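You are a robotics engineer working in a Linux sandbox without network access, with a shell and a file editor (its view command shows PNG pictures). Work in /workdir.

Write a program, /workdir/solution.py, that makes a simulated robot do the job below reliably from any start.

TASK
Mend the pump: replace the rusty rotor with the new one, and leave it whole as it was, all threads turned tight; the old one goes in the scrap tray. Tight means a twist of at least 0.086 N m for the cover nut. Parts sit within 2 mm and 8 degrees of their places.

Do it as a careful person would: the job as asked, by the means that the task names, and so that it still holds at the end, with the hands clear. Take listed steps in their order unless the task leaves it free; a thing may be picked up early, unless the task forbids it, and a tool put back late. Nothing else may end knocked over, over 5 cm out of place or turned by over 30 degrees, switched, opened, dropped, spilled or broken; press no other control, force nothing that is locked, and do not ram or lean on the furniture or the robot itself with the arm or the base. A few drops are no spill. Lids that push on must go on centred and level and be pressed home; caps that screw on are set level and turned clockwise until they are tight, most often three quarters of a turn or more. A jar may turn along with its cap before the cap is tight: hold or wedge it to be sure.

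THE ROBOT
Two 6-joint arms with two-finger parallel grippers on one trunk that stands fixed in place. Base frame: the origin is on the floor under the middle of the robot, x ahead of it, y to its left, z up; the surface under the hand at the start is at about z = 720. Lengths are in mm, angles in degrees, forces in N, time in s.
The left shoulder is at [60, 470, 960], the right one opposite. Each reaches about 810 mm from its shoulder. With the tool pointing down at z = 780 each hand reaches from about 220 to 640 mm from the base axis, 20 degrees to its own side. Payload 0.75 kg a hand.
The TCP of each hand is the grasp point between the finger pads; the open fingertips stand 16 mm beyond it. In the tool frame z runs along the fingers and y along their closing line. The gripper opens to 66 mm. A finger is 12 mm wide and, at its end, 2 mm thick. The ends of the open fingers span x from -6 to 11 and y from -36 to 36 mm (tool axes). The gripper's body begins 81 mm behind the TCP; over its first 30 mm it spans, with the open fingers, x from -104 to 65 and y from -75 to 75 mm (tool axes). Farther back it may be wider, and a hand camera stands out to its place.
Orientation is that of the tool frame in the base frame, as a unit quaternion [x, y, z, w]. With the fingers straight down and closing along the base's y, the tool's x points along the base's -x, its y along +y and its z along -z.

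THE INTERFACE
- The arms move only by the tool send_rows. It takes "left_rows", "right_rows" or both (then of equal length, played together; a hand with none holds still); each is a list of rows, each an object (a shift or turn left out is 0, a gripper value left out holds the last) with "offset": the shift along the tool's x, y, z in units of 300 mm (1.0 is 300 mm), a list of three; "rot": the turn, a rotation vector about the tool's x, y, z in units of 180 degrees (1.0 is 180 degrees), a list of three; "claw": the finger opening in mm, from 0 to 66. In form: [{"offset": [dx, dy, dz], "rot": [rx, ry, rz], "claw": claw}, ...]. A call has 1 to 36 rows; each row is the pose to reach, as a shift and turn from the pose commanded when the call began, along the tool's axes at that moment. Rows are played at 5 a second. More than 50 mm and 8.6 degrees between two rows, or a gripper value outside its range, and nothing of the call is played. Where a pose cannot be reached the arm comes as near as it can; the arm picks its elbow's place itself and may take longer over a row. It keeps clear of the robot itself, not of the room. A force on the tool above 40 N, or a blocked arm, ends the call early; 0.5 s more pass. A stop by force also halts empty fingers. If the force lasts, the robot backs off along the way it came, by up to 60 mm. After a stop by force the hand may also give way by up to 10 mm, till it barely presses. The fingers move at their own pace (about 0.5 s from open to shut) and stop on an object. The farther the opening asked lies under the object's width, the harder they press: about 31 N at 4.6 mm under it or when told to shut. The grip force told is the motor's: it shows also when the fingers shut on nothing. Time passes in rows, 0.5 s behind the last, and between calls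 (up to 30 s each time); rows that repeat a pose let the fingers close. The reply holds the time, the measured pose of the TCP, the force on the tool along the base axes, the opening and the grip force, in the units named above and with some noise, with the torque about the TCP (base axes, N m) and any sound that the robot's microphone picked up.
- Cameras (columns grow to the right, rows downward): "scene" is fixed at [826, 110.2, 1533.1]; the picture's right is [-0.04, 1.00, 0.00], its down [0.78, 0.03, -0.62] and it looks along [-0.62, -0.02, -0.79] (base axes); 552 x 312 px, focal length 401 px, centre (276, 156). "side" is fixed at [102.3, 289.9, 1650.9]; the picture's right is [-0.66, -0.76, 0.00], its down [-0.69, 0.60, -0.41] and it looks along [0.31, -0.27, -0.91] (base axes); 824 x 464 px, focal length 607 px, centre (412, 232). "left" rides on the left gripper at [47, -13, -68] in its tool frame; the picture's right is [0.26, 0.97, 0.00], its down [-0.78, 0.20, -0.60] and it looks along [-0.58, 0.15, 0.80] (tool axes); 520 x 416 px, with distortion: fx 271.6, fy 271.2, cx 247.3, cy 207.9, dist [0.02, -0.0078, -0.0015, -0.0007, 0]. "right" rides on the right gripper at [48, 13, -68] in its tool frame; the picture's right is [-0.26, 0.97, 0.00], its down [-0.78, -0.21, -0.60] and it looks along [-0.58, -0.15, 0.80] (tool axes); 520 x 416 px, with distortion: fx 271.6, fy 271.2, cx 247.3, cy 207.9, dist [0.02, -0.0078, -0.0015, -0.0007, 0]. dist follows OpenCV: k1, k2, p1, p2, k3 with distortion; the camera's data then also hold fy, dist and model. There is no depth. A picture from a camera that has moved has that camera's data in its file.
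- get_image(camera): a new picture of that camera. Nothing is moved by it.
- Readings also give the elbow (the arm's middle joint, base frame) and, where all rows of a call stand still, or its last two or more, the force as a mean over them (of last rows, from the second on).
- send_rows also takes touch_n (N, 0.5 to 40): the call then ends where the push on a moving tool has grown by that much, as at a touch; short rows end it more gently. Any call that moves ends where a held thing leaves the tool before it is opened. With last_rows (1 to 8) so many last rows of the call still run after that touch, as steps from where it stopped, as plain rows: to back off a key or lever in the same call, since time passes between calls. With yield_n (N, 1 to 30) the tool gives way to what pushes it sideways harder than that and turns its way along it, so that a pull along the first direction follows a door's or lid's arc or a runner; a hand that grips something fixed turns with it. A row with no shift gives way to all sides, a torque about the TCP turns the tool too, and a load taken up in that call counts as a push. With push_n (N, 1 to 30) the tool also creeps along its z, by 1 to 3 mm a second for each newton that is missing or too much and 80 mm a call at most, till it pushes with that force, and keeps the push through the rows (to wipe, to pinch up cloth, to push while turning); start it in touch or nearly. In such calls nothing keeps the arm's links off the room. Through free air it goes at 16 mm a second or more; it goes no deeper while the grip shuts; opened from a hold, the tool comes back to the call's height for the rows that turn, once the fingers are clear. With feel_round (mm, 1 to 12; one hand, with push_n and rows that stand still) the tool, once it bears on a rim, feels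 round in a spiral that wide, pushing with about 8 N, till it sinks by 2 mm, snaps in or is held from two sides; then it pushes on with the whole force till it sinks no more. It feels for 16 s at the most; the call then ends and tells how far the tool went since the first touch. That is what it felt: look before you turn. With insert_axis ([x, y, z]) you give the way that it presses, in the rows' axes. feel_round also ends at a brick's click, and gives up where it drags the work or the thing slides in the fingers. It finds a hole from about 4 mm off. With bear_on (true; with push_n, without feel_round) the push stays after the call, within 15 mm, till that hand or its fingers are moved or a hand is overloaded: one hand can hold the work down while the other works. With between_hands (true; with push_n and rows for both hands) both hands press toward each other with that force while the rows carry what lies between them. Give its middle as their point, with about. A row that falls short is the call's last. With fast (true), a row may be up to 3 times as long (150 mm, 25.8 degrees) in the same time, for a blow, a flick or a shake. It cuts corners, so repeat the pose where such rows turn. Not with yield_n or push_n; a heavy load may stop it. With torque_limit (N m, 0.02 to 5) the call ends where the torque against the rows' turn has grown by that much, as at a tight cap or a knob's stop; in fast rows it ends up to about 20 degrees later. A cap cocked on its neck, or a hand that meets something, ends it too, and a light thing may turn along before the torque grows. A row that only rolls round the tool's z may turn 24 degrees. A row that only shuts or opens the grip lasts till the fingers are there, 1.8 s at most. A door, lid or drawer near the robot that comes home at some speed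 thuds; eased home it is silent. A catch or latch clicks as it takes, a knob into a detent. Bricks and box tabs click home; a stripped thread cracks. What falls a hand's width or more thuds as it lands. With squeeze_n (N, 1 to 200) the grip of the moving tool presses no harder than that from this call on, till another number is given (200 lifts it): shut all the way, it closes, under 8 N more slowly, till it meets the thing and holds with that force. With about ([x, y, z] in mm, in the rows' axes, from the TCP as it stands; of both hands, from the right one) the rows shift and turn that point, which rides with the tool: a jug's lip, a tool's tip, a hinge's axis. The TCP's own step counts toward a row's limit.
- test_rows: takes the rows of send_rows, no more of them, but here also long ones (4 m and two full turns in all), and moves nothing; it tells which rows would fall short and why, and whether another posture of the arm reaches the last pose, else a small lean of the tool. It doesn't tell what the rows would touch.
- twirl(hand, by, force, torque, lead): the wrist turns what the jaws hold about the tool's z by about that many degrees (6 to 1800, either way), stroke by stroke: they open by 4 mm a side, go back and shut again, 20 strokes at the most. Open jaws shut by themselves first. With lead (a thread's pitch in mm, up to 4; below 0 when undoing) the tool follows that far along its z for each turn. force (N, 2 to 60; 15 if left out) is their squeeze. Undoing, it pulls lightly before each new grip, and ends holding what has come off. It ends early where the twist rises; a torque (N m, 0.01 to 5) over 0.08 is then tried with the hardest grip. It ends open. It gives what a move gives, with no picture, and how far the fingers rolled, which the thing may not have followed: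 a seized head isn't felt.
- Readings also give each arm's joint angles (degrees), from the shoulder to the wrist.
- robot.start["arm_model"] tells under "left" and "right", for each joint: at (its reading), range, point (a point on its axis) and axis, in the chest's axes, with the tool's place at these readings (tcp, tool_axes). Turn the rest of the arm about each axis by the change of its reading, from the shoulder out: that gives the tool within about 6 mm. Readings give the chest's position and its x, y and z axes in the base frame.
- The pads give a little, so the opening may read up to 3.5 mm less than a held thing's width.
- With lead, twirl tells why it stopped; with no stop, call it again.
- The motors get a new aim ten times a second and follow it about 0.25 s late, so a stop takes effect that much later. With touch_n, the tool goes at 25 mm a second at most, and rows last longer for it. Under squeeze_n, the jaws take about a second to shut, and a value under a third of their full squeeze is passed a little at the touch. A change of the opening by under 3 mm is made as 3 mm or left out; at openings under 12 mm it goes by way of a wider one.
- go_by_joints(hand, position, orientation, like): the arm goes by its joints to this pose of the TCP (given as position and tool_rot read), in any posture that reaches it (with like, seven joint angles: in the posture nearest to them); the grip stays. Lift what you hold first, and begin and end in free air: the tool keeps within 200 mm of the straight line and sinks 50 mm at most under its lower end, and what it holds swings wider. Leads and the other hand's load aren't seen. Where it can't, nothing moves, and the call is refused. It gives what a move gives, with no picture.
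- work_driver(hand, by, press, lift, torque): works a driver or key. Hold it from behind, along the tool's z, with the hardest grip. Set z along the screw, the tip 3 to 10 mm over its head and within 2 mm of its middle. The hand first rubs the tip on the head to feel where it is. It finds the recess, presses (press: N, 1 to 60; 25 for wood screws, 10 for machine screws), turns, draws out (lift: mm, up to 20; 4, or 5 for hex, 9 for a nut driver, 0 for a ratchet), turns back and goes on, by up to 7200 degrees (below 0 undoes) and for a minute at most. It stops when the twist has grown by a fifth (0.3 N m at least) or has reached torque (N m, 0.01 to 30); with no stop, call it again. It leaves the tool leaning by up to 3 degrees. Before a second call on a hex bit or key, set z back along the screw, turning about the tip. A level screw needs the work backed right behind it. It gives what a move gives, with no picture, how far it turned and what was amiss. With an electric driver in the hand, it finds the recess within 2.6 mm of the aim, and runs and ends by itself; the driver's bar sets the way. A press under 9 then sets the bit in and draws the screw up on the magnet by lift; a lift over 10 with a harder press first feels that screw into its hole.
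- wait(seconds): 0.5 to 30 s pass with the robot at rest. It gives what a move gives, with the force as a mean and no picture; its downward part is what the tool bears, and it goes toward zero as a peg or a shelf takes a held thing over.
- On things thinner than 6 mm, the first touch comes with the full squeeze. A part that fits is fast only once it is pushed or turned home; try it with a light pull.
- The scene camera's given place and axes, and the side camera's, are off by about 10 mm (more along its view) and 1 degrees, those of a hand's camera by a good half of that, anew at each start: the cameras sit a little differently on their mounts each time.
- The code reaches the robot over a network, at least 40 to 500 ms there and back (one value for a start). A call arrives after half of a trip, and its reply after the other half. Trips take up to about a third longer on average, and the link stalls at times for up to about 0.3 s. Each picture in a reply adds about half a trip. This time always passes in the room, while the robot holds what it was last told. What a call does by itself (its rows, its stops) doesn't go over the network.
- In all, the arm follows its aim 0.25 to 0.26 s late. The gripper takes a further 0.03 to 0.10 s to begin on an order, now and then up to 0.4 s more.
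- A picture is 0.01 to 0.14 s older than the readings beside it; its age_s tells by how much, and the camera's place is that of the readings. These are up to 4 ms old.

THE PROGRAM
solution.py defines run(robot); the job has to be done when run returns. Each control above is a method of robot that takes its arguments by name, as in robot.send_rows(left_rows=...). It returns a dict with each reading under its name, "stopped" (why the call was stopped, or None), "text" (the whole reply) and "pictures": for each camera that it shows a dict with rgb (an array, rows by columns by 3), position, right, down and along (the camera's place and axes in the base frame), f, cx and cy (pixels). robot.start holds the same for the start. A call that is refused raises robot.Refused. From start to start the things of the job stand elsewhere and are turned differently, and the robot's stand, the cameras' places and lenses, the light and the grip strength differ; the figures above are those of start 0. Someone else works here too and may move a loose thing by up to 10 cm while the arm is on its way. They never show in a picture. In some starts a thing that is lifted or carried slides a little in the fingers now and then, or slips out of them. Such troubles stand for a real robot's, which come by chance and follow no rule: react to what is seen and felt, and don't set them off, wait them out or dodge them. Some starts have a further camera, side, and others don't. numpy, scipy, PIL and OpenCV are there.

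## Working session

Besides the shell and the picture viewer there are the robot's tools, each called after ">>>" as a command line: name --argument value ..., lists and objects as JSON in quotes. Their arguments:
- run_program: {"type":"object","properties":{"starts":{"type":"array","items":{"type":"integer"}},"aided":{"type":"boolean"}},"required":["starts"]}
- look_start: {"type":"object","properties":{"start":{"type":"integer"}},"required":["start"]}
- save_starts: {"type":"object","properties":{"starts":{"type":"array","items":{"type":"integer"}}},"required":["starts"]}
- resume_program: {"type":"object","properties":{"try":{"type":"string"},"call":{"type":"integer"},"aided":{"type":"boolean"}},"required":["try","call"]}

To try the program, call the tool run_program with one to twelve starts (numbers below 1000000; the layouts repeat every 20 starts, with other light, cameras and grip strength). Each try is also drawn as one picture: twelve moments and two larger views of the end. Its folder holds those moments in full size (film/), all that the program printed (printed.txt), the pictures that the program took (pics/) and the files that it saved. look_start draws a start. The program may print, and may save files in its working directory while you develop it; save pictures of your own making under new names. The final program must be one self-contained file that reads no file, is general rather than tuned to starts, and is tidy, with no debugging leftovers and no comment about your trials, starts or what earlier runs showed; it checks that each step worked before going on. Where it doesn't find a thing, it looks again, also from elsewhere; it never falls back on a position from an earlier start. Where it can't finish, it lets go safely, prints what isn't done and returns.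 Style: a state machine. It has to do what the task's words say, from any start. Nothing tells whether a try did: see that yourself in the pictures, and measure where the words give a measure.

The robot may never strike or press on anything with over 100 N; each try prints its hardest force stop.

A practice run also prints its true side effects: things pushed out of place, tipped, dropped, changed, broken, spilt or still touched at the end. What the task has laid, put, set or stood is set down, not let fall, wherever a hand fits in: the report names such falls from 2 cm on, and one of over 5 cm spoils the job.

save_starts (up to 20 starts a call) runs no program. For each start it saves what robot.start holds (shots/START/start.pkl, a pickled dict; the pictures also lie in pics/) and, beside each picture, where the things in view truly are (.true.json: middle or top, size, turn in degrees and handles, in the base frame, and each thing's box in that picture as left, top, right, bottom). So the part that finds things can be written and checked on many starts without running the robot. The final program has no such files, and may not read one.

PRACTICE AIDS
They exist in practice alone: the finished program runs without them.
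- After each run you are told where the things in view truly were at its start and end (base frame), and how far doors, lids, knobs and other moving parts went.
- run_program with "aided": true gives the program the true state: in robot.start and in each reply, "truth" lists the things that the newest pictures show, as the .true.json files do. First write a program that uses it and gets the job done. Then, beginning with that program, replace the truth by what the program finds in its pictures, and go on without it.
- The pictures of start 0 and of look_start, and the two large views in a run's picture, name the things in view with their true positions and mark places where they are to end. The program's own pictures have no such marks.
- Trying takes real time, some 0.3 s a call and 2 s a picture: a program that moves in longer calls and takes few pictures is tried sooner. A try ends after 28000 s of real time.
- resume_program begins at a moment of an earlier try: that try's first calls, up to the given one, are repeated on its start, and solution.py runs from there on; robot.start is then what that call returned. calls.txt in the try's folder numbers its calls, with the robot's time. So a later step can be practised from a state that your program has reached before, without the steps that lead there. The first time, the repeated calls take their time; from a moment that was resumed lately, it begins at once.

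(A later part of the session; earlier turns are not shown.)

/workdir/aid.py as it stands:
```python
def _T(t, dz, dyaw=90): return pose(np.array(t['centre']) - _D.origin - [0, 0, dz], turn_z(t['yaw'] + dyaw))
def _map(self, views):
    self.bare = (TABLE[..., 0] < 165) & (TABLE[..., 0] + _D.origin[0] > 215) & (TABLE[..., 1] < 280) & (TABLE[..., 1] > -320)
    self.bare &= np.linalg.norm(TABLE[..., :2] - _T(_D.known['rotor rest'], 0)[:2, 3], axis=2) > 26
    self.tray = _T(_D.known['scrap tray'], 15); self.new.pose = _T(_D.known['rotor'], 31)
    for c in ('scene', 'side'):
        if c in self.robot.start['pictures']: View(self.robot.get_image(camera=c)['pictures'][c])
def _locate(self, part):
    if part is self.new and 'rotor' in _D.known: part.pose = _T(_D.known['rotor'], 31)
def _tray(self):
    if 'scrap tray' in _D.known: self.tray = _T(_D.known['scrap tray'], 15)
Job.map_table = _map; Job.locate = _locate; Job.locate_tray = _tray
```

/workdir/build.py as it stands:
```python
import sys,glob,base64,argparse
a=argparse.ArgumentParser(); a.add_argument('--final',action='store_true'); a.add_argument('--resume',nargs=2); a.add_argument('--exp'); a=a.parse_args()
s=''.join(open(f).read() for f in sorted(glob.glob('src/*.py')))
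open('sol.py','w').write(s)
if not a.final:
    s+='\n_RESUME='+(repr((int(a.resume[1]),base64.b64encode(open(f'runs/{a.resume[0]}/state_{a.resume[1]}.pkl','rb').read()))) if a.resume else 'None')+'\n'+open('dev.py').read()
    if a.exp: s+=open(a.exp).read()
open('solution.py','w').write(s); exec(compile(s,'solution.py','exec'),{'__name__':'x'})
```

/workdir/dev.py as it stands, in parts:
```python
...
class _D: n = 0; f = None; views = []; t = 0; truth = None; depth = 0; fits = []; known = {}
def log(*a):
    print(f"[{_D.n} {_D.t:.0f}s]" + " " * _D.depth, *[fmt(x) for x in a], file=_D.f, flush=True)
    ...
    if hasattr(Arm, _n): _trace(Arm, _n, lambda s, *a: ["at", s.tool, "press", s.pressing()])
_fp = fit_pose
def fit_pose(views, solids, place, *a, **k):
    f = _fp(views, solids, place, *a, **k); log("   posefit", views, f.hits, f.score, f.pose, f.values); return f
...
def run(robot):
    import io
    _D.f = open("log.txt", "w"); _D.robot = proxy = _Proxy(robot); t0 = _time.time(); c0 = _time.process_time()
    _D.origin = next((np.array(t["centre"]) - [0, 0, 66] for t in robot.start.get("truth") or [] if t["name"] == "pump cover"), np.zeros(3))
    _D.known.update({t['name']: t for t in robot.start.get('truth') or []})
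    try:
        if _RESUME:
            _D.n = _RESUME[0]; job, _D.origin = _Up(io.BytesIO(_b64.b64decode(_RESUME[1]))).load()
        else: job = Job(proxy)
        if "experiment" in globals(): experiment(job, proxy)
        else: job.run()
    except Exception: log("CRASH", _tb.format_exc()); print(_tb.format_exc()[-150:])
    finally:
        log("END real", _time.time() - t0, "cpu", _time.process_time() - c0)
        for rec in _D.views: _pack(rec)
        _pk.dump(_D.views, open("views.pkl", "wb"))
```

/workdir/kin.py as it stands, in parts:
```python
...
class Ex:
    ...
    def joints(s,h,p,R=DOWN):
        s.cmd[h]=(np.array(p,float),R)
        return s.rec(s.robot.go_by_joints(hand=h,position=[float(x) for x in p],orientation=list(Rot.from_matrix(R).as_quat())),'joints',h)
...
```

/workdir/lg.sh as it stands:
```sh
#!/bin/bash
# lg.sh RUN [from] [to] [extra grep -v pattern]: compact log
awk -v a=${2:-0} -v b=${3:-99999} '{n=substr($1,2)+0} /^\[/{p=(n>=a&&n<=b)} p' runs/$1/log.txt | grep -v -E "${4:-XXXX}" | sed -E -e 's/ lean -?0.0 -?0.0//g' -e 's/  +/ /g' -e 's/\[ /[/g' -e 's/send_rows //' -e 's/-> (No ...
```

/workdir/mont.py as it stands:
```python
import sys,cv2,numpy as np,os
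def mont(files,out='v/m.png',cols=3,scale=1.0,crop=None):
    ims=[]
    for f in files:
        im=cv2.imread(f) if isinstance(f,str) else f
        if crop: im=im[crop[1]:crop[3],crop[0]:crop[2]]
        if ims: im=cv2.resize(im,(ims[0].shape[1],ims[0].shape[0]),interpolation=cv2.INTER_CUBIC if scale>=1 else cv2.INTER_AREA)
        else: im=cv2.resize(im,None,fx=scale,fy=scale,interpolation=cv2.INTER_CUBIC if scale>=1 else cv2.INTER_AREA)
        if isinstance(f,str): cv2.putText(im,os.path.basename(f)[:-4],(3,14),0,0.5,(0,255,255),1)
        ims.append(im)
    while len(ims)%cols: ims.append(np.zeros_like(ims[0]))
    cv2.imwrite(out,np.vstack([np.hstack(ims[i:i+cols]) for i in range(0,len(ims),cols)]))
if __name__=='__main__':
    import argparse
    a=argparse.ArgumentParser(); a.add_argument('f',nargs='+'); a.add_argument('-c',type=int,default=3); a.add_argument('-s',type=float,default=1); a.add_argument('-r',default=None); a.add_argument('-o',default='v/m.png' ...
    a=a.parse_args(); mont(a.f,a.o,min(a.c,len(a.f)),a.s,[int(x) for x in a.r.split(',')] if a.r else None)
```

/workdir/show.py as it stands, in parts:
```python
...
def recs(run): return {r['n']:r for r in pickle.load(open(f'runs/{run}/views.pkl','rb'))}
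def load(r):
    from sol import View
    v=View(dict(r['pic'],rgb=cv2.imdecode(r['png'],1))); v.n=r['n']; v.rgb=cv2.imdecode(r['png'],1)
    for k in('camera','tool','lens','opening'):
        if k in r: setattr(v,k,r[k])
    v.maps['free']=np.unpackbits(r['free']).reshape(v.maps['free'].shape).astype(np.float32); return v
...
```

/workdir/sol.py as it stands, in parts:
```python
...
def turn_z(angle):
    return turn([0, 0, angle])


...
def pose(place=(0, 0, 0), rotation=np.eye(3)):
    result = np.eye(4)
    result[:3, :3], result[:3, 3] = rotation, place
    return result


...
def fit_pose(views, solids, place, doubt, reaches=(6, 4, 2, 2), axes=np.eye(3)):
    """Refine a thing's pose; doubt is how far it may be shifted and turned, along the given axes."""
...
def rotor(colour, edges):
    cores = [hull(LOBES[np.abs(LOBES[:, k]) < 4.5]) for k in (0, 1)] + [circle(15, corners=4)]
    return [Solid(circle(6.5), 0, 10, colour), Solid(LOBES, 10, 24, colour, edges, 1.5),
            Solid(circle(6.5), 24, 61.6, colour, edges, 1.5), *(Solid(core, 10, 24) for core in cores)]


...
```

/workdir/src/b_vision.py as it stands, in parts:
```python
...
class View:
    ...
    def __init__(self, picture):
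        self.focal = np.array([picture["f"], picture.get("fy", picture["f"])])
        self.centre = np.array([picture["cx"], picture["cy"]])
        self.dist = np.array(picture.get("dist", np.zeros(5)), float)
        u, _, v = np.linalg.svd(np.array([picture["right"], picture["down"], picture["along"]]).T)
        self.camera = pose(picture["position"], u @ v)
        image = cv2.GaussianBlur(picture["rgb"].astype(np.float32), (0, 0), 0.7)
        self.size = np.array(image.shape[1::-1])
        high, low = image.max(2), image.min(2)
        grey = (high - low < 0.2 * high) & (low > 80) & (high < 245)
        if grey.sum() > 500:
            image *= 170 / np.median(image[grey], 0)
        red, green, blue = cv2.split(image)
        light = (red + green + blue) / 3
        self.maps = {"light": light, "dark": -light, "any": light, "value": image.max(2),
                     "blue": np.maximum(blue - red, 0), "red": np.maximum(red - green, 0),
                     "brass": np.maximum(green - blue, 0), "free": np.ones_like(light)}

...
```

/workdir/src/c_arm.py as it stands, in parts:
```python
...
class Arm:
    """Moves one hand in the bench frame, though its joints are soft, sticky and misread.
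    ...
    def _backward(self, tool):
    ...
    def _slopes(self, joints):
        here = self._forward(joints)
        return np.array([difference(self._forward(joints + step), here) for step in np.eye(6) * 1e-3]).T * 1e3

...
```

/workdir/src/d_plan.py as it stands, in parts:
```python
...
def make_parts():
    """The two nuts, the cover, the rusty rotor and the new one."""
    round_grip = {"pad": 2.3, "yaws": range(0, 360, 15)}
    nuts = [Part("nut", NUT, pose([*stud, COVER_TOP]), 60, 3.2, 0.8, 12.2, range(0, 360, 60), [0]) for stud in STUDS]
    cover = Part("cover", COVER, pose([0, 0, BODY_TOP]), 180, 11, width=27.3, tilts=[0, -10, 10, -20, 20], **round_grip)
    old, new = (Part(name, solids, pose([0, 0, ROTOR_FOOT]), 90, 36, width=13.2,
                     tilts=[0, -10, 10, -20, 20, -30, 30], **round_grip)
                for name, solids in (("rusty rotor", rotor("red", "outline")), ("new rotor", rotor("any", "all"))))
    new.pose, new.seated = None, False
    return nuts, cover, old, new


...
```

```bash
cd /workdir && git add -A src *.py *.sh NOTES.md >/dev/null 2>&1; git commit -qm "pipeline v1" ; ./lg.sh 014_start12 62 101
```

```text
[62 95s] . left [418.2, 13.8, 805.4] F [-0.3, 0.5, -1.2] T [-0.12, -0.02, 0.03] w 24.00 0.20
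[62 95s] roll left -299.65 at <0.5 47.7 84.9 yaw 150 lean -0.5 0.4 v> press -1.47
[63 95s] TRUTH cover nut [0. 48. 69.] y-151.0 t0
[63 95s] fit [view63] 159 0.99 [-0.08 -0.09 0.12 -0.03 -0.01 0. ]
[63 95s] posefit [view63] 146 0.68 <0.1 48.2 63.5 yaw -90> [0.06 0.08 -0.12 -0. 0. 0.02]
[63 95s] sight nut [view63] [0.20 0.20 0.50 0.10 0.10 1.50] -> True
[63 95s] sight_nut left nut 1.50 -> True
[64 97s] . left [416.5, 14.8, 802.4] F [0.0, -0.3, 1.5] T [0.05, 0.06, -0.02] w 24.00 0.10
[64 97s] correct left <-0.6 48.6 82.3 yaw 150 v> at <-1.2 48.6 82.0 yaw 150 lean -0.3 0.1 v> press 0.12
[64 97s] settle left <-0.6 48.6 82.3 yaw 150 v> 0.70 0.90 at <-1.2 48.6 82.0 yaw 150 lean -0.3 0.1 v> press 0.12
[65 98s] . left [416.5, 15.1, 801.9] F [2.9, -3.0, 0.3] T [-0.01, 0.06, -0.03] w 24.00 0.10
[65 98s] relax left at <-1.3 48.9 81.6 yaw 150 lean -0.3 0.1 v> press -1.49
[66 99s] . left [416.4, 15.3, 802.1] F [3.8, -3.3, 1.0] T [0.17, -0.04, -0.04] w 12.10 33.20
[66 99s] grip left nut <-0.4 -0.7 18.8 yaw -120 v> -> None
[66 99s] regrip left nut 1 -> None
[67 104s] . left [418.2, 16.3, 802.8] F [2.7, -2.0, 2.3] T [-0.01, -0.01, -0.05] w 12.10 33.00
[67 104s] roll left 300 at <0.4 50.1 82.4 yaw 90 lean -0.4 0.1 v> press -1.35
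[68 104s] . left [418.1, 16.3, 802.8] F [-2.2, 1.2, 0.7] T [-0.03, -0.03, -0.03] w 12.10 32.70
[68 104s] relax left at <0.4 50.1 82.4 yaw 90 lean -0.4 0.1 v> press -1.47
[69 106s] . left [418.4, 16.3, 803.1] F [-3.2, 4.8, -1.3] T [-0.16, -0.05, -0.01] w 24.20 0.00
[70 110s] . left [418.0, 16.0, 803.0] F [-3.4, 4.4, -0.4] T [-0.16, -0.07, 0.0] w 24.20 0.10
[70 110s] roll left -299.87 at <0.2 49.8 82.6 yaw 150 lean -0.4 0.2 v> press -1.40
[71 110s] TRUTH cover nut [0. 48. 70.] y150.0 t0
[71 110s] fit [view71] 153 0.95 [0.11 -0.15 0.12 -0.02 -0.04 -0.02]
[71 110s] posefit [view71] 140 0.69 <-0.0 48.2 64.3 yaw -150> [-0.03 0.05 0.15 0. -0. 0.14]
[71 110s] sight nut [view71] [0.20 0.20 0.50 0.10 0.10 1.50] -> True
[71 110s] sight_nut left nut 1.50 -> True
[72 111s] . left [417.1, 14.8, 804.3] F [-4.7, 4.3, -0.7] T [-0.14, -0.07, 0.0] w 24.20 0.10
[72 111s] correct left <-0.7 48.6 83.1 yaw 150 v> at <-0.6 48.5 84.1 yaw 150 lean -0.5 0.2 v> press -1.37
[73 112s] . left [416.6, 14.3, 804.1] F [1.5, -3.2, 1.2] T [0.15, 0.06, 0.0] w 24.20 0.00
[73 112s] correct left <-0.7 48.6 83.1 yaw 150 v> at <-1.0 47.9 83.8 yaw 150 lean -0.4 0.4 v> press -0.21
[73 112s] settle left <-0.7 48.6 83.1 yaw 150 v> 0.70 0.90 at <-1.0 47.9 83.8 yaw 150 lean -0.4 0.4 v> press -0.21
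[74 113s] . left [416.6, 14.2, 803.4] F [-0.5, 1.9, -1.5] T [-0.11, -0.04, 0.01] w 24.20 0.00
[74 113s] relax left at <-1.1 47.9 83.1 yaw 150 lean -0.5 0.4 v> press -1.46
[75 115s] . left [417.1, 15.0, 803.6] F [3.2, -2.2, 0.0] T [0.14, -0.04, 0.0] w 12.10 33.00
[75 115s] grip left nut <0.4 -0.7 18.8 yaw -60 v> -> None
[75 115s] regrip left nut 1 -> None
[76 119s] . left [418.2, 15.2, 804.4] F [1.3, -0.8, 0.8] T [0.03, -0.09, -0.03] w 12.10 33.30
[76 119s] roll left 300 at <0.5 48.9 84.2 yaw 90 lean -0.5 0.3 v> press -1.48
[77 120s] . left [418.2, 15.3, 804.4] F [3.7, -5.2, 0.1] T [0.18, 0.0, 0.04] w 12.10 32.90
[77 120s] relax left at <0.5 49.0 84.2 yaw 90 lean -0.5 0.3 v> press -1.47
[78 121s] . left [418.4, 15.5, 804.4] F [2.8, -2.5, -1.3] T [0.0, 0.06, 0.01] w 24.00 0.10
[79 125s] . left [418.5, 15.6, 805.5] F [-4.2, 4.5, -1.1] T [-0.13, -0.08, -0.01] w 24.00 0.00
[79 125s] roll left -299.97 at <0.9 49.2 85.3 yaw 150 lean -0.6 0.2 v> press -1.39
[80 125s] TRUTH cover nut [0. 48. 71.] y90.0 t0
[80 125s] fit [view80] 156 0.96 [-0.14 0.04 -0.1 0.03 0. 0. ]
[80 125s] posefit [view80] 145 0.69 <-0.1 48.2 65.3 yaw 150> [-0.06 0.09 0.19 -0. -0. -0.01]
[80 125s] sight nut [view80] [0.20 0.20 0.50 0.10 0.10 1.50] -> True
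[80 125s] sight_nut left nut 1.50 -> True
[81 126s] . left [417.9, 14.7, 805.4] F [0.4, 0.0, 0.1] T [0.07, -0.02, 0.0] w 24.00 0.10
[81 126s] correct left <-0.8 48.6 84.1 yaw 150 v> at <0.1 48.4 85.0 yaw 150 lean -0.5 0.4 v> press -0.35
[82 127s] . left [416.2, 15.8, 804.1] F [-6.1, 7.1, 0.3] T [-0.15, -0.09, 0.04] w 24.00 0.00
[82 127s] correct left <-0.8 48.6 84.1 yaw 150 v> at <-1.6 49.5 83.8 yaw 149 lean -0.1 0.1 v> press -0.18
[83 128s] . left [416.4, 14.5, 804.0] F [-2.1, 1.7, 0.8] T [0.06, 0.09, 0.02] w 24.00 0.10
[83 128s] correct left <-0.8 48.6 84.1 yaw 150 v> at <-1.4 48.2 83.7 yaw 149 lean -0.4 0.2 v> press -0.12
[84 129s] . left [416.4, 14.5, 803.9] F [-1.3, 0.9, 1.0] T [0.04, 0.09, -0.04] w 24.00 0.00
[84 129s] correct left <-0.8 48.6 84.1 yaw 150 v> at <-1.4 48.2 83.5 yaw 149 lean -0.3 0.2 v> press -0.16
[84 129s] settle left <-0.8 48.6 84.1 yaw 150 v> 0.70 0.90 at <-1.4 48.2 83.5 yaw 149 lean -0.3 0.2 v> press -0.16
[85 130s] . left [416.1, 15.8, 802.4] F [6.4, -6.4, -0.5] T [0.06, 0.12, 0.01] w 24.00 0.10
[85 130s] relax left at <-1.7 49.5 82.1 yaw 149 lean -0.3 -0.1 v> press -1.48
[86 132s] . left [415.9, 15.5, 802.3] F [5.7, -6.7, 0.3] T [0.2, 0.11, -0.01] w 15.00 33.10
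[86 132s] grip left nut <0.8 0.0 18.8 yaw 0 v> -> None
[86 132s] regrip left nut 1 -> None
[87 136s] . left [418.0, 16.9, 803.8] F [0.9, 0.5, 0.7] T [-0.05, -0.14, -0.05] w 15.00 32.50
[87 136s] roll left 300 at <0.3 50.6 83.5 yaw 89 lean -0.5 -0.1 v> press -1.37
[88 137s] . left [418.0, 16.9, 803.8] F [4.5, -4.8, -0.3] T [0.15, -0.01, -0.02] w 15.00 33.70
[88 137s] relax left at <0.3 50.5 83.4 yaw 89 lean -0.4 -0.0 v> press -1.47
[89 138s] . left [418.1, 17.0, 803.8] F [2.0, -2.3, -0.3] T [-0.02, 0.04, 0.01] w 24.00 0.00
[90 142s] . left [418.1, 16.2, 805.4] F [-1.4, 1.5, -0.7] T [-0.05, 0.01, 0.03] w 24.00 0.10
[90 142s] roll left -299.79 at <0.4 49.9 85.0 yaw 150 lean -0.6 0.0 v> press -1.37
[91 142s] TRUTH cover nut [0. 48. 72.] y22.0 t0
[91 142s] fit [view91] 158 0.96 [0.09 0.12 -0.13 0.02 -0.01 0.04]
[91 142s] posefit [view91] 108 0.55 <0.0 48.2 66.6 yaw 89> [0.04 0.08 -0.17 -0. 0. -0.75]
[91 142s] sight nut [view91] [0.20 0.20 0.50 0.10 0.10 1.50] -> True
[91 142s] sight_nut left nut 1.50 -> True
[92 144s] . left [416.5, 14.6, 805.4] F [-1.6, 1.5, -1.0] T [0.05, 0.06, 0.06] w 24.00 0.00
[92 144s] correct left <-0.6 48.6 85.4 yaw 149 v> at <-1.1 48.4 84.9 yaw 149 lean -0.6 0.0 v> press -1.37
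[92 144s] settle left <-0.6 48.6 85.4 yaw 149 v> 0.70 0.90 at <-1.1 48.4 84.9 yaw 149 lean -0.6 0.0 v> press -1.37
[93 144s] . left [416.8, 14.8, 806.3] F [-3.1, 4.8, -1.5] T [-0.16, -0.06, 0.0] w 24.00 0.10
[93 144s] relax left at <-0.9 48.6 85.8 yaw 149 lean -0.7 -0.0 v> press -1.42
[94 146s] . left [416.9, 14.8, 806.5] F [-3.9, 4.3, 0.3] T [-0.04, -0.1, -0.03] w 12.10 32.40
[94 146s] grip left nut <0.4 0.7 18.8 yaw 60 v> -> None
[94 146s] regrip left nut 1 -> None
[95 147s] . left [416.7, 15.1, 808.3] F [-6.6, 9.0, -13.5] T [-0.1, -0.07, 0.05] w 12.50 33.60
[95 147s] relax left -1.60 at <-0.9 48.9 87.8 yaw 149 lean -0.6 -0.1 v> press -3.74
[96 151s] . left [417.9, 15.0, 810.9] F [-1.6, 1.9, -9.8] T [0.0, -0.08, -0.02] w 12.10 33.10
[96 151s] roll left 300 at <0.2 48.8 90.4 yaw 89 lean -0.8 0.1 v> press -3.48
[97 152s] . left [417.6, 15.2, 811.2] F [0.0, 0.3, -19.1] T [-0.19, -0.11, -0.01] w 12.10 33.90
[97 152s] correct left <0.2 48.8 97.4 yaw 89 lean -0.8 0.1 v> at <-0.0 49.0 90.7 yaw 89 lean -0.7 0.0 v> press -4.06
[98 154s] . left [417.7, 15.1, 812.0] F [11.7, -16.3, -13.8] T [0.09, 0.08, 0.0] w 12.10 32.90
[98 154s] correct left <0.2 48.8 97.7 yaw 89 lean -0.8 0.1 v> at <0.1 48.9 91.5 yaw 89 lean -0.7 -0.0 v> press -4.66
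[99 156s] . left [417.6, 15.3, 812.3] F [8.2, -9.4, -19.6] T [-0.28, -0.17, -0.01] w 12.10 32.80
[99 156s] correct left <0.2 48.8 98.5 yaw 89 lean -0.8 0.1 v> at <-0.0 49.1 91.8 yaw 89 lean -0.7 -0.0 v> press -5.20
[100 158s] . left [417.9, 15.2, 812.9] F [21.2, -24.0, -13.4] T [0.01, 0.03, -0.07] w 12.10 32.80
[100 158s] correct left <0.2 48.8 98.8 yaw 89 lean -0.8 0.1 v> at <0.2 49.0 92.4 yaw 89 lean -0.7 -0.0 v> press -5.77
[101 159s] . left [417.7, 15.3, 813.2] F [15.2, -18.2, -22.7] T [-0.38, -0.29, 0.01] w 12.10 32.90
[101 159s] correct left <0.2 48.8 99.4 yaw 89 lean -0.8 0.1 v> at <0.1 49.1 92.7 yaw 89 lean -0.7 -0.0 v> press -6.30
[101 159s] lift left 6 TROUBLE the left hand is held back
[101 159s] unscrew nut TROUBLE the left hand is held back
[101 159s] take_nuts_off TROUBLE the left hand is held back
[101 159s] CRASH Traceback (most recent call last):
 File "solution.py", line 1301, in run
 else: job.run()
 ~~~~~~~^^
 File "solution.py", line 1194, in run
 self.step()
 ~~~~~~~~~^^
 File "solution.py", line 1289, in _step2
 def _step2(s): checkpoint(s, fmt(s.state)); return _step(s)
 ~~~~~^^^
 File "solution.py", line 1190, in step
 self.state = getattr(self, self.state)()
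 ~~~~~~~~~~~~~~~~~~~~~~~~~^^
 File "solution.py", line 1245, in g
 try: r = f(*a, **k)
 ~^^^^^^^^^
 File "solution.py", line 1112, in take_nuts_off
 arm = self.unscrew(nut)
 File "solution.py", line 1245, in g
 try: r = f(*a, **k)
 ~^^^^^^^^^
 File "solution.py", line 1057, in unscrew
 arm.lift(6)
 ~~~~~~~~^^^
 File "solution.py", line 1245, in g
 try: r = f(*a, **k)
 ~^^^^^^^^^
 File "solution.py", line 630, in lift
 raise Trouble(f"the {self.name} hand is held back")
<run_path>.Trouble: the left hand is held back

[101 159s] END real 192.74 cpu 6.51bash: git: command not found
```

```bash
cd /workdir && ./lg.sh 014_start19 195 222
```

```text
[195 282s] . left [418.6, 23.4, 807.1] F [-0.7, 0.3, -0.8] T [-0.03, -0.11, 0.0] w 12.20 33.00
[195 282s] relax left at <0.5 -46.8 86.0 yaw 92 lean -0.4 0.2 v> press -1.45
[196 283s] . left [418.3, 23.8, 805.7] F [5.8, -5.0, -0.4] T [0.08, 0.04, -0.02] w 24.20 0.00
[197 287s] . left [417.7, 24.8, 806.4] F [-3.5, 4.6, -1.1] T [-0.08, -0.06, 0.04] w 24.20 0.10
[197 287s] roll left -299.88 at <-0.3 -45.4 85.3 yaw 152 lean -0.3 -0.1 v> press -1.34
[198 287s] TRUTH cover nut [0. -48. 72.] y32.0 t0
[198 287s] fit [view198] 139 0.91 [0.22 -0.14 0.1 -0.02 -0.03 -0.02]
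[198 287s] posefit [view198] 155 0.72 <-0.0 -48.0 66.4 yaw 92> [-0.02 0.12 0.09 -0. 0. 0.49]
[198 287s] sight nut [view198] [0.20 0.20 0.50 0.10 0.10 1.50] -> True
[198 287s] sight_nut left nut 1.50 -> True
[199 288s] . left [417.8, 23.1, 803.7] F [-5.7, 7.1, 0.1] T [-0.09, -0.03, 0.03] w 24.20 0.10
[199 288s] correct left <-0.7 -47.6 85.2 yaw 152 v> at <-0.1 -47.2 82.7 yaw 152 lean -0.4 0.1 v> press -0.27
[200 289s] . left [418.6, 19.4, 812.3] F [2.7, -3.4, -1.6] T [0.02, -0.06, -0.03] w 24.20 0.00
[200 289s] correct left <-0.7 -47.6 85.2 yaw 152 v> at <0.6 -50.9 91.2 yaw 152 lean -0.9 1.0 v> press -2.40
[201 291s] . left [415.2, 23.1, 805.6] F [0.7, -0.7, 2.0] T [0.01, 0.05, 0.03] w 24.20 0.10
[201 291s] correct left <-0.7 -47.6 85.2 yaw 152 v> at <-2.6 -47.2 84.5 yaw 152 lean -0.0 0.1 v> press 0.07
[202 292s] . left [416.0, 24.4, 802.9] F [-5.1, 6.4, 1.1] T [0.03, 0.02, 0.01] w 24.20 0.00
[202 292s] correct left <-0.7 -47.6 85.2 yaw 152 v> at <-1.9 -45.9 81.9 yaw 152 lean 0.2 -0.0 v> press -0.13
[203 293s] . left [418.5, 21.5, 810.5] F [2.6, -3.0, -2.4] T [0.06, 0.07, 0.02] w 24.20 0.10
[203 293s] correct left <-0.7 -47.6 85.2 yaw 152 v> at <0.6 -48.8 89.4 yaw 152 lean -0.6 0.7 v> press -2.48
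[204 294s] . left [418.6, 21.0, 807.2] F [-0.9, 2.8, 1.0] T [-0.02, -0.03, -0.03] w 24.20 0.10
[204 294s] correct left <-0.7 -47.6 85.2 yaw 152 v> at <0.7 -49.3 86.1 yaw 152 lean -0.6 0.5 v> press -0.20
[205 295s] . left [416.4, 23.8, 803.4] F [2.0, -2.2, 1.8] T [0.03, 0.0, 0.05] w 24.20 0.10
[205 295s] correct left <-0.7 -47.6 85.2 yaw 152 v> at <-1.5 -46.5 82.4 yaw 152 lean -0.1 -0.1 v> press -0.26
[206 296s] . left [416.9, 22.0, 808.8] F [3.4, -3.8, -1.4] T [0.13, 0.03, -0.01] w 24.20 0.00
[206 296s] correct left <-0.7 -47.6 85.2 yaw 152 v> at <-1.0 -48.3 87.7 yaw 152 lean -0.2 0.3 v> press -2.75
[207 298s] . left [416.7, 22.7, 804.1] F [-4.6, 4.8, 1.1] T [-0.11, -0.05, 0.03] w 24.20 0.10
[207 298s] correct left <-0.7 -47.6 85.2 yaw 152 v> at <-1.2 -47.6 83.1 yaw 152 lean -0.1 0.0 v> press -0.20
[208 299s] . left [418.2, 20.7, 810.8] F [6.8, -7.5, -1.3] T [0.12, 0.03, 0.0] w 24.20 0.00
[208 299s] correct left <-0.7 -47.6 85.2 yaw 152 v> at <0.2 -49.6 89.7 yaw 152 lean -0.4 0.7 v> press -2.54
[208 299s] settle left <-0.7 -47.6 85.2 yaw 152 v> 0.70 0.90 -> False at <0.2 -49.6 89.7 yaw 152 lean -0.4 0.7 v> press -2.54
[209 299s] . left [418.4, 20.5, 811.0] F [3.3, -3.1, -0.4] T [0.07, 0.07, 0.01] w 24.20 0.10
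[209 299s] relax left at <0.5 -49.8 89.9 yaw 152 lean -0.5 0.8 v> press -1.44
[210 301s] . left [419.3, 21.6, 810.6] F [2.2, -2.6, 1.5] T [0.12, 0.05, -0.03] w 12.00 33.10
[210 301s] grip left nut <0.4 0.7 18.8 yaw 60 v> -> None
[210 301s] regrip left nut 1 -> None
[211 302s] . left [419.1, 21.7, 810.9] F [-2.5, 3.6, -14.7] T [-0.06, -0.02, 0.01] w 12.00 33.20
[211 302s] relax left -1.60 at <1.2 -48.6 89.8 yaw 152 lean -0.5 0.6 v> press -3.77
[212 306s] . left [418.5, 21.1, 812.4] F [4.4, -6.1, -9.8] T [0.18, 0.14, -0.04] w 12.00 32.80
[212 306s] roll left 300 at <0.6 -49.2 91.3 yaw 91 lean -0.6 0.6 v> press -3.64
[213 306s] . left [418.5, 21.3, 812.2] F [-2.9, 3.6, -6.2] T [-0.03, -0.07, -0.01] w 12.00 32.60
[213 306s] relax left at <0.6 -49.0 91.1 yaw 91 lean -0.6 0.6 v> press -1.45
[214 308s] . left [418.7, 21.1, 812.5] F [-3.7, 2.7, -2.1] T [-0.05, -0.04, -0.01] w 24.00 0.00
[215 312s] . left [418.2, 21.8, 812.7] F [-3.9, 4.6, -1.4] T [-0.13, -0.05, 0.02] w 24.00 0.10
[215 312s] roll left -299.60 at <0.3 -48.5 91.7 yaw 152 lean -0.5 0.5 v> press -1.39
[216 312s] TRUTH cover nut [0. -48. 73.] y-29.0 t0
[216 312s] fit [view216] 149 0.92 [-0.1 -0.04 -0.01 0. 0.03 -0. ]
[216 312s] posefit [view216] 163 0.76 <0.1 -48.0 67.6 yaw 31> [0.13 0.06 -0.56 -0. 0.01 -0.06]
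[216 312s] sight nut [view216] [0.20 0.20 0.50 0.10 0.10 1.50] -> True
[216 312s] sight_nut left nut 1.50 -> True
[217 313s] . left [418.5, 21.9, 809.0] F [1.8, -1.4, 1.4] T [0.09, 0.09, 0.02] w 24.00 0.10
[217 313s] correct left <-0.6 -47.7 86.4 yaw 151 v> at <0.5 -48.5 88.0 yaw 152 lean -0.6 0.3 v> press 0.08
[218 314s] . left [416.1, 23.9, 804.7] F [-2.1, 3.4, 1.1] T [0.01, 0.0, -0.01] w 24.00 0.10
[218 314s] correct left <-0.6 -47.7 86.4 yaw 151 v> at <-1.8 -46.4 83.7 yaw 151 lean -0.0 -0.4 v> press -0.20
[219 316s] . left [417.7, 20.6, 809.8] F [1.0, -1.8, -2.7] T [0.03, -0.03, 0.03] w 24.00 0.00
[219 316s] correct left <-0.6 -47.7 86.4 yaw 151 v> at <-0.3 -49.8 88.7 yaw 151 lean -0.4 0.4 v> press -2.80
[220 317s] . left [417.0, 22.7, 807.7] F [2.2, -2.4, 1.1] T [-0.02, 0.05, -0.01] w 24.00 0.00
[220 317s] correct left <-0.6 -47.7 86.4 yaw 151 v> at <-1.0 -47.7 86.7 yaw 151 lean -0.3 0.0 v> press -0.56
[220 317s] settle left <-0.6 -47.7 86.4 yaw 151 v> 0.70 0.90 at <-1.0 -47.7 86.7 yaw 151 lean -0.3 0.0 v> press -0.56
[221 318s] . left [416.2, 23.4, 804.4] F [3.9, -3.2, -0.5] T [0.08, 0.02, 0.0] w 24.00 0.00
[221 318s] relax left at <-1.8 -46.9 83.4 yaw 151 lean -0.2 -0.0 v> press -1.48
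[222 319s] . left [416.2, 23.4, 804.4] F [3.4, -5.1, 0.1] T [0.05, 0.05, 0.0] w 15.80 32.50
[222 319s] grip left nut <-0.4 0.7 18.8 yaw 120 v> TROUBLE the fingers missed the nut
[222 319s] regrip left nut 1 TROUBLE the fingers missed the nut
[222 319s] unscrew nut TROUBLE the fingers missed the nut
[222 319s] take_nuts_off TROUBLE the fingers missed the nut
[222 319s] CRASH Traceback (most recent call last):
 File "solution.py", line 1301, in run
 else: job.run()
 ~~~~~~~^^
 File "solution.py", line 1194, in run
 self.step()
 ~~~~~~~~~^^
 File "solution.py", line 1289, in _step2
 def _step2(s): checkpoint(s, fmt(s.state)); return _step(s)
 ~~~~~^^^
 File "solution.py", line 1190, in step
 self.state = getattr(self, self.state)()
 ~~~~~~~~~~~~~~~~~~~~~~~~~^^
 File "solution.py", line 1245, in g
 try: r = f(*a, **k)
 ~^^^^^^^^^
 File "solution.py", line 1112, in take_nuts_off
 arm = self.unscrew(nut)
 File "solution.py", line 1245, in g
 try: r = f(*a, **k)
 ~^^^^^^^^^
 File "solution.py", line 1060, in unscrew
 self.regrip(arm, nut, 1)
 ~~~~~~~~~~~^^^^^^^^^^^^^
 File "solution.py", line 1245, in g
 try: r = f(*a, **k)
 ~^^^^^^^^^
 File "solution.py", line 1034, in regrip
 self.grip(arm, nut, grasp)
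 ~~~~~~~~~^^^^^^^^^^^^^^^^^
 File "solution.py", line 1245, in g
 try: r = f(*a, **k)
 ~^^^^^^^^^
 File "solution.py", line 960, in grip
 raise Trouble(f"the fingers missed the {part.name}")
<run_path>.Trouble: the fingers missed the nut

[222 319s] END real 394.54 cpu 9.64
```

```bash
cd /workdir && mkdir -p bak && cp -r src bak/src_v1 && ls runs/014_start0 runs/014_start4; head -c 900 runs/014_start0/calls.txt; echo; grep -E "STATE|TROUBLE|best_|END" runs/014_start0/log.txt runs/014_start4/log.txt | cut -c1-220 | grep -v "best_transfer"
```

```text
runs/014_start0:
calls.txt
film
film.png
log.txt
pics
printed.txt
solution.py
state_0.pkl
state_148.pkl
state_247.pkl
state_278.pkl
state_46.pkl
views.pkl

runs/014_start4:
calls.txt
film
film.png
log.txt
pics
printed.txt
solution.py
state_0.pkl
state_148.pkl
state_251.pkl
state_284.pkl
state_46.pkl
views.pkl
1 2.2 s go_by_joints
2 4.7 s send_rows
3 5.6 s go_by_joints
4 8.3 s send_rows
5 10.0 s send_rows
6 10.2 s get_image
7 11.9 s send_rows
8 12.1 s get_image
9 14.1 s send_rows
10 14.3 s get_image
11 14.8 s get_image
12 18.9 s send_rows
13 19.1 s get_image
14 23.1 s send_rows
15 23.3 s get_image
16 25.9 s send_rows
17 26.1 s get_image
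18 28.6 s send_rows
19 28.8 s get_image
20 31.5 s send_rows
21 31.7 s get_image
22 34.5 s send_rows
23 34.7 s get_image
24 38.6 s send_rows
25 42.7 s send_rows
26 44.4 s send_rows
27 44.6 s get_image
28 46.3 s send_rows
29 46.5 s get_image
30 48.1 s send_rows
31 48.3 s get_image
32 48.7 s get_image
33 53.0 s send_rows
34 53.2 s get_image
35 57.1 s send_rows
36 57.3 s get_image
37 59.9 s send_rows
38 60.1 s get_image
39 62.6 s send_rows
40 62.8 s get_image
41 65.8 s send_rows
42 66.0 s get_image
43 68.7 s send_rows
44 68.9 s get_image
45 69.3 s get_image
46 69.7
runs/014_start0/log.txt:[0 0s] === STATE survey
runs/014_start0/log.txt:[46 69s] === STATE take_nuts_off
runs/014_start0/log.txt:[134 213s]  best_goal Job left [[<-93.0 48.0 0.0 yaw 0 lean 0.0 0.0> 1.88] [<-93.0 93.0 0.0 yaw 0 lean 0.0 0.0> 1.92] [<105.0 57.0 0.0 yaw 0 lean 0.0 0.0> 1.95] [<-93.0 3.0 0.0 yaw 0 lean 0.0 0.0>
runs/014_start0/log.txt:[148 233s] === STATE take_nuts_off
runs/014_start0/log.txt:[235 374s]  best_goal Job left [[<6.0 -123.0 0.0 yaw 0 lean 0.0 0.0> 1.70] [<-93.0 -15.0 0.0 yaw 0 lean 0.0 0.0> 2.01] [<114.0 -15.0 0.0 yaw 0 lean 0.0 0.0> 2.14] [<-3.0 -168.0 0.0 yaw 0 lean 0.0 
runs/014_start0/log.txt:[247 392s] === STATE take_nuts_off
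runs/014_start0/log.txt:[247 392s] === STATE take_cover_off
runs/014_start0/log.txt:[278 438s] === STATE scrap_old_rotor
runs/014_start0/log.txt:[310 486s]  set_down Job left <42.0 174.0 4.0 yaw 45 lean 0.0 0.0> TROUBLE the rusty rotor didn't stay as it was set down
runs/014_start0/log.txt:[310 486s] scrap_old_rotor Job TROUBLE the rusty rotor didn't stay as it was set down
runs/014_start0/log.txt:[310 486s] END real 611.76 cpu 12.95
runs/014_start4/log.txt:[0 0s] === STATE survey
runs/014_start4/log.txt:[46 82s] === STATE take_nuts_off
runs/014_start4/log.txt:[135 250s]  best_goal Job left [[<105.0 57.0 0.0 yaw 0 lean 0.0 0.0> 2.01] [<114.0 12.0 0.0 yaw 0 lean 0.0 0.0> 2.15] [<114.0 102.0 0.0 yaw 0 lean 0.0 0.0> 2.21] [<114.0 -33.0 0.0 yaw 0 lean 0.0 0
runs/014_start4/log.txt:[148 273s] === STATE take_nuts_off
runs/014_start4/log.txt:[238 444s]  best_goal Job left [[<96.0 -69.0 0.0 yaw 0 lean 0.0 0.0> 1.87] [<114.0 -24.0 0.0 yaw 0 lean 0.0 0.0> 2.12] [<69.0 -105.0 0.0 yaw 0 lean 0.0 0.0> 2.23] [<-66.0 -96.0 0.0 yaw 0 lean 0.0 
runs/014_start4/log.txt:[251 469s] === STATE take_nuts_off
runs/014_start4/log.txt:[251 469s] === STATE take_cover_off
runs/014_start4/log.txt:[284 533s] === STATE scrap_old_rotor
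runs/014_start4/log.txt:[318 597s]  set_down Job left <-3.0 147.0 4.0 yaw 45 lean 0.0 0.0> TROUBLE the rusty rotor didn't stay as it was set down
runs/014_start4/log.txt:[318 597s] scrap_old_rotor Job TROUBLE the rusty rotor didn't stay as it was set down
runs/014_start4/log.txt:[318 597s] END real 710.42 cpu 13.26
```

```bash
cd /workdir && for s in 0 4 12 19; do echo s$s; grep -c "correct" runs/014_start$s/log.txt; grep "settle" runs/014_start$s/log.txt | grep -c False; done; tail -32 runs/014_start0/log.txt | head -14 | cut -c1-200; python3 show.py 014_start0
```

```text
s0
78
0
s4
85
0
s12
15
0
s19
55
1
[310 486s]      fit [view310] 7 0.39 [-0.74  0.13 -0.14  0.05  0.05 -0.06]
[310 486s]       posefit [view310] 40 0.24 <39.9 172.1 4.0 yaw 45 lean -0.2 -0.0> [-2.63 -1.12 -0.    0.   -0.18  0.12]
[310 486s]   sight Job rusty rotor [view310] [2 2 0.70 0.50 0.50 4] -> False
[310 486s]  set_down Job left <42.0 174.0 4.0 yaw 45 lean 0.0 0.0> TROUBLE the rusty rotor didn't stay as it was set down
[310 486s] scrap_old_rotor Job TROUBLE the rusty rotor didn't stay as it was set down
[310 486s] CRASH Traceback (most recent call last):
  File "solution.py", line 1301, in run
    else: job.run()
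          ~~~~~~~^^
  File "solution.py", line 1194, in run
    self.step()
    ~~~~~~~~~^^
  File "solution.py", line 1289, in _step2
    def _step2(s): checkpoint(s, fmt(s.state)); return _step(s)
[0, 6, 8, 10, 11, 13, 15, 17, 19, 21, 23, 27, 29, 31, 32, 34, 36, 38, 40, 42, 44, 45, 46, 50, 52, 54, 61, 69, 80, 92, 104, 114, 125, 134, 138, 148, 153, 155, 157, 169, 178, 188, 197, 207, 216, 227, 235, 239, 247, 250, 252, 254, 265, 269, 278, 280, 282, 284, 297, 301, 310]
```

```bash
cd /workdir && python3 show.py 014_start0 278 297 301 310 -c 2
```

```text
(no output)
```

View /workdir/v/m.png

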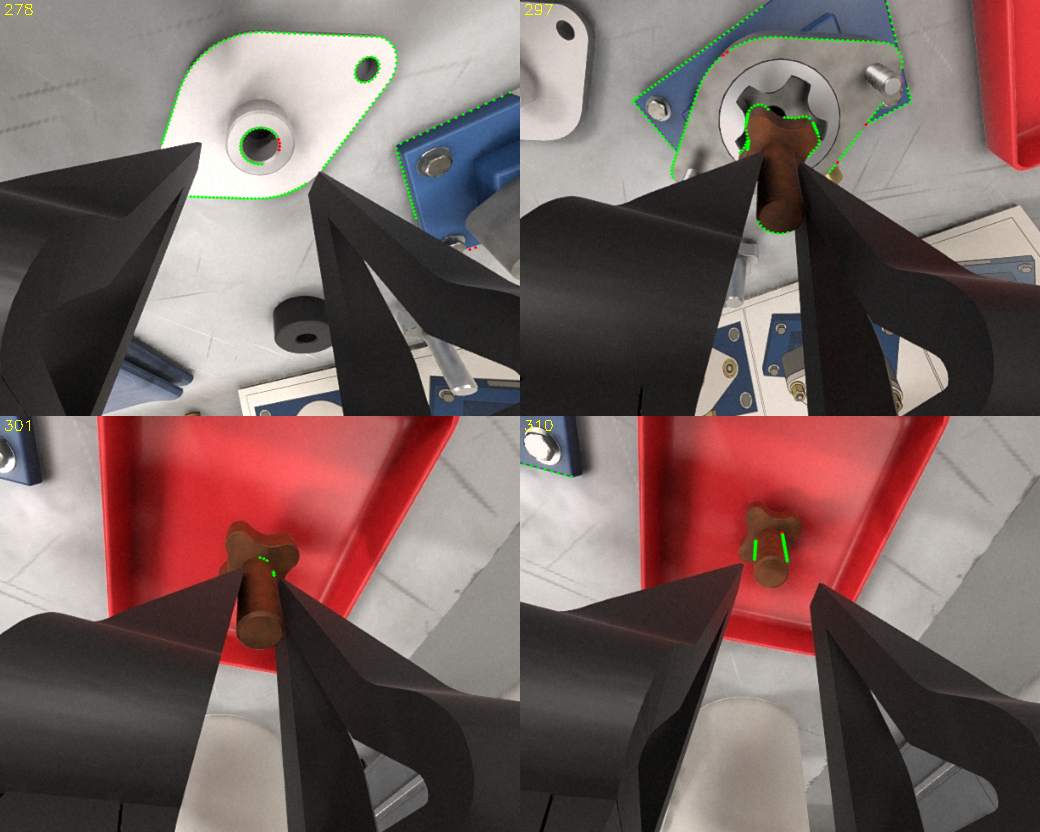

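```bash
cd /workdir && cat > t26.py <<'E'
from show import *
from sol import *
np.set_printoptions(precision=2,suppress=True)
import re
for run in ('014_start0','014_start4'):
    R=recs(run); L=open(f'runs/{run}/log.txt').read().split('\n')
    for i,l in enumerate(L):
        if 'sight Job rusty' in l:
            m=re.search(r'view(\d+)\] \d+ [\d.]+ <(\S+) (\S+) (\S+) yaw (\S+)',L[i-1]); n=int(m[1]); P=pose([float(m[k]) for k in (2,3,4)],turn_z(float(m[5])))
            v=load(R[n]); v.maps['dim']=-v.maps['value']
            print(run,n,[(c,f.hits,round(f.score,2)) for c in ('red','brass','dim') for f in [fit_pose([v],rotor(c,'outline'),P,[2,2,1,1,1,4])]])
E
python3 t26.py
```

```text
014_start0 280 [('red', 86, 0.51), ('brass', 65, 0.38), ('dim', 75, 0.44)]
014_start0 282 [('red', 81, 0.48), ('brass', 35, 0.21), ('dim', 86, 0.51)]
014_start0 284 [('red', 34, 0.24), ('brass', 7, 0.05), ('dim', 59, 0.42)]
014_start0 297 [('red', 66, 0.73), ('brass', 11, 0.13), ('dim', 30, 0.33)]
014_start0 301 [('red', 6, 0.06), ('brass', 44, 0.5), ('dim', 63, 0.7)]
014_start0 310 [('red', 39, 0.23), ('brass', 79, 0.47), ('dim', 41, 0.24)]
014_start4 287 [('red', 88, 0.5), ('brass', 62, 0.35), ('dim', 78, 0.44)]
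014_start4 289 [('red', 80, 0.47), ('brass', 37, 0.22), ('dim', 97, 0.57)]
014_start4 291 [('red', 48, 0.3), ('brass', 18, 0.11), ('dim', 90, 0.57)]
014_start4 304 [('red', 62, 0.74), ('brass', 16, 0.2), ('dim', 41, 0.48)]
014_start4 308 [('red', 5, 0.06), ('brass', 26, 0.31), ('dim', 67, 0.79)]
014_start4 318 [('red', 22, 0.13), ('brass', 90, 0.51), ('dim', 96, 0.55)]
```

```bash
cd /workdir && python3 - <<'E'
import re
s=open('src/b_vision.py').read()
s=s.replace('''"brass": np.maximum(green - blue, 0), "free": np.ones_like(light)}''','''"brass": np.maximum(green - blue, 0), "free": np.ones_like(light),
                     "rust": np.maximum(np.minimum(red - green, 4 * (green - blue)), 0)}''')
open('src/b_vision.py','w').write(s)
s=open('src/d_plan.py').read()
s=s.replace('rotor("red", "outline")','rotor("rust", "outline")')
open('src/d_plan.py','w').write(s)
s=open('dev.py').read()
if '_D.moves' not in s:
    s=s.replace("_fp = fit_pose\n","""_pl = Arm._play
_D.moves = []
def _play(s, changes, opening=None, **o):
    before = s.joints.copy(); r = _pl(s, changes, opening, **o)
    _D.moves.append(dict(n=_D.n, arm=s.name, before=before, q=s.joints.copy(), cmd=s._backward(s.command), known=s.command_known, J=s._slopes(s.joints), F=s.reply[s.name + "_contact_force"], T=s.reply[s.name + "_torque"], held=s.held.name if s.held else None, w=s.opening, rows=len(changes)))
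    return r
Arm._play = _play
_fp = fit_pose
""").replace('''        _pk.dump(_D.views, open("views.pkl", "wb"))''','''        _pk.dump(_D.views, open("views.pkl", "wb")); _pk.dump(_D.moves, open("moves.pkl", "wb"))''')
    open('dev.py','w').write(s)
E
sed -i "s/('red','brass','dim')/('red','rust')/" t26.py; python3 build.py --resume 014_start0 278 --exp aid.py && python3 t26.py
```

```text
014_start0 280 [('red', 86, 0.51), ('rust', 87, 0.51)]
014_start0 282 [('red', 81, 0.48), ('rust', 76, 0.45)]
014_start0 284 [('red', 34, 0.24), ('rust', 36, 0.26)]
014_start0 297 [('red', 66, 0.73), ('rust', 66, 0.74)]
014_start0 301 [('red', 6, 0.06), ('rust', 68, 0.77)]
014_start0 310 [('red', 39, 0.23), ('rust', 129, 0.77)]
014_start4 287 [('red', 88, 0.5), ('rust', 93, 0.53)]
014_start4 289 [('red', 80, 0.47), ('rust', 86, 0.5)]
014_start4 291 [('red', 48, 0.3), ('rust', 54, 0.34)]
014_start4 304 [('red', 62, 0.74), ('rust', 62, 0.74)]
014_start4 308 [('red', 5, 0.06), ('rust', 59, 0.69)]
014_start4 318 [('red', 22, 0.13), ('rust', 120, 0.69)]
```

>>> resume_program --try "014_start0" --call 278 --aided true

```text
start 0: the program ran to its end; ended at 484 s after 30 calls; force stops 0; side effects: none; picture: runs/015_start0/film.png
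truly, at the start (base frame, mm): rotor middle [467.0, -18.0, 751.0], turned -99.0 degrees; pump cover middle [370.0, 70.0, 786.0], turned -90.0 degrees; cover nut middle [370.0, 118.0, 788.0], turned -90.0 degrees; cover nut middle [370.0, 22.0, 788.0], turned -90.0 degrees; rusty rotor middle [370.0, 70.0, 781.0], turned -90.0 degrees; scrap top [410.0, 240.0, 724.0], turned -90.0 degrees; kitchen roll middle [620.0, 270.0, 835.0], turned 90.0 degrees; rotor rest middle [440.0, -100.0, 731.0], turned -90.0 degrees; scrap tray middle [410.0, 240.0, 735.0], turned -90.0 degrees; leaflet middle [634.0, -12.0, 853.0], turned -90.0 degrees
truly, at the end (base frame, mm): outer rotor ring middle [370.0, 73.0, 767.0], turned -89.0 degrees; rotor middle [467.0, -18.0, 751.0], turned -99.0 degrees; pump cover middle [285.0, -54.0, 732.0], turned -90.0 degrees; cover nut middle [275.0, 118.0, 725.0], turned 30.0 degrees; cover nut middle [276.0, 53.0, 725.0], turned -15.0 degrees; rusty rotor middle [412.0, 242.0, 755.0], turned -45.0 degrees; scrap top [410.0, 240.0, 724.0], turned -90.0 degrees; scrap tray middle [410.0, 240.0, 735.0], turned -90.0 degrees; kitchen roll middle [620.0, 270.0, 835.0], turned 90.0 degrees; folded blue shorts middle [329.0, -412.0, 744.0], turned -89.0 degrees; folded blue shorts middle [333.0, -408.0, 728.0], turned -91.0 degrees; leaflet middle [634.0, -12.0, 853.0], turned -90.0 degrees; rotor rest middle [440.0, -100.0, 731.0], turned -90.0 degrees; oil can middle [820.0, 270.0, 813.0], turned 160.0 degrees
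, in set_down
    raise Trouble(f"the {part.name} didn't stay as it was set down")
<run_path>.Trouble: the rusty rotor didn't stay as it was set down
```

```bash
cd /workdir && ./lg.sh 015_start0 294 310 "\] +\. |File|\^" | cut -c1-170; python3 show.py 015_start0 295:310 -c 3 -r 100,0,400,260
```

```text
[294 463s] correct left <2.5 -2.0 110.0 yaw -45 lean -0.0 0.2 v> at <3.4 -1.0 110.1 yaw -45 lean -0.4 0.3 v> press -2.84
[294 463s] lift left 27 at <3.4 -1.0 110.1 yaw -45 lean -0.4 0.3 v> press -2.84
[295 463s] TRUTH rusty rotor [2. 1. 89.] y-90.0 t0
[295 463s] fit [view295] 145 0.92 [0.42 0.09 0.13 -0.02 -0.1 -0.02]
[295 463s] posefit [view295] 71 0.73 <2.1 0.7 57.6 yaw -0 lean -0.8 0.5> [-0.26 0.11 -0.03 -0.01 -0.49 0.14]
[295 463s] sight rusty rotor [view295] [0.70 0.30 1.50 0.50 3 1.50] axes=[[-0.71 0.7 0.01]
 [0.7 0.71 -0.01]
 [-0.01 0. -1. ]] -> True
[295 463s] sight_held left -> None
[295 463s] take left rusty rotor <1.6 -1.6 51.6 yaw -45 v> -> None
[296 465s] move left <3.8 -0.9 138.7 yaw -45 lean -0.5 0.3 v> 12 None at <3.2 0.2 136.5 yaw -45 lean -0.4 0.1 v> press -2.49
[297 469s] move left <45.1 174.3 138.7 yaw 0 lean 0.3 0.1 v> 12 None at <44.4 174.9 134.0 yaw 0 lean 0.8 -0.1 v> press -2.32
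[298 471s] move left <45.1 174.3 76.5 yaw 0 lean 0.3 0.1 v> 12 None at <45.7 174.7 76.3 yaw 0 lean 0.5 -0.0 v> press -0.14
[298 471s] travel left <45.1 174.3 76.5 yaw 0 lean 0.3 0.1 v> -> None
[299 471s] TRUTH rusty rotor [42. 174. 53.] y-45.0 t1
[299 471s] fit [view299] 0 0.00 [-0.11 0.02 -0.02 0.01 0.01 -0.01]
[299 471s] posefit [view299] 11 0.11 <42.4 174.7 24.4 yaw 45 lean -0.8 0.1> [0.06 0.15 -0.64 0.21 -0.93 0.06]
[299 471s] sight rusty rotor [view299] [0.70 0.30 1.50 0.50 3 1.50] axes=[[-1. -0.01 -0.01]
 [-0.01 1. 0. ]
 [0.01 0. -1. ]] -> False
[299 471s] sight_held left -> None
[300 473s] move left <45.1 174.3 59.5 yaw 0 lean 0.3 0.1 v> 3 at <44.0 174.4 59.6 yaw 0 lean 0.4 -0.1 v> press 0.08
[301 474s] correct left <45.1 174.3 56.6 yaw 0 lean 0.3 0.1 v> 0.00 at <45.3 173.2 57.7 yaw 0 lean 0.1 0.1 v> press 0.19
[302 476s] correct left <45.1 174.3 54.7 yaw 0 lean 0.3 0.1 v> 0.00 at <45.9 173.1 57.7 yaw 0 lean 0.1 0.3 v> press 0.49
[303 477s] correct left <45.1 174.3 54.7 yaw 0 lean 0.3 0.1 v> 0.25 at <46.2 173.0 57.7 yaw 0 lean 0.1 0.3 v> press 0.70
[304 478s] correct left <45.1 174.3 54.7 yaw 0 lean 0.3 0.1 v> 0.25 at <46.1 173.2 57.7 yaw 0 lean 0.2 0.3 v> press 0.95
[304 478s] lower left <45.1 174.3 46.5 yaw 0 lean 0.3 0.1 v> across=3 at <46.1 173.2 57.7 yaw 0 lean 0.2 0.3 v> press 0.95
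[305 480s] relax left at <45.9 173.5 57.8 yaw 0 lean 0.2 0.1 v> press -0.86
[307 484s] move left <46.4 173.1 98.5 yaw -0 lean 0.1 0.3 v> 4 at <47.2 172.6 95.3 yaw -0 lean 0.3 0.2 v> press -2.33
[307 484s] let_go left -> None
[308 484s] TRUTH rusty rotor [42. 172. 35.] y-45.0 t0
[308 484s] fit [view308] 8 0.44 [-0.77 0.13 -0.14 0.05 0.05 -0.06]
[308 484s] posefit [view308] 26 0.15 <43.1 173.2 4.1 yaw 45> [0.2 -0.05 0.05 -0.04 -0.03 -0.16]
[308 484s] sight rusty rotor [view308] [2 2 0.70 0.50 0.50 4] -> False
[308 484s] set_down left <42.0 174.0 4.0 yaw 45> TROUBLE the rusty rotor didn't stay as it was set down
[308 484s] scrap_old_rotor TROUBLE the rusty rotor didn't stay as it was set down
[308 484s] CRASH Traceback (most recent call last):
 else: job.run()
 self.step()
 def _step2(s): checkpoint(s, fmt(s.state)); return _step(s)
 self.state = getattr(self, self.state)()
 try: r = f(*a, **k)
 self.set_down(arm, goal)
 try: r = f(*a, **k)
 raise Trouble(f"the {part.name} didn't stay as it was set down")
<run_path>.Trouble: the rusty rotor didn't stay as it was set down

[308 484s] END real 55.21 cpu 1.18
```

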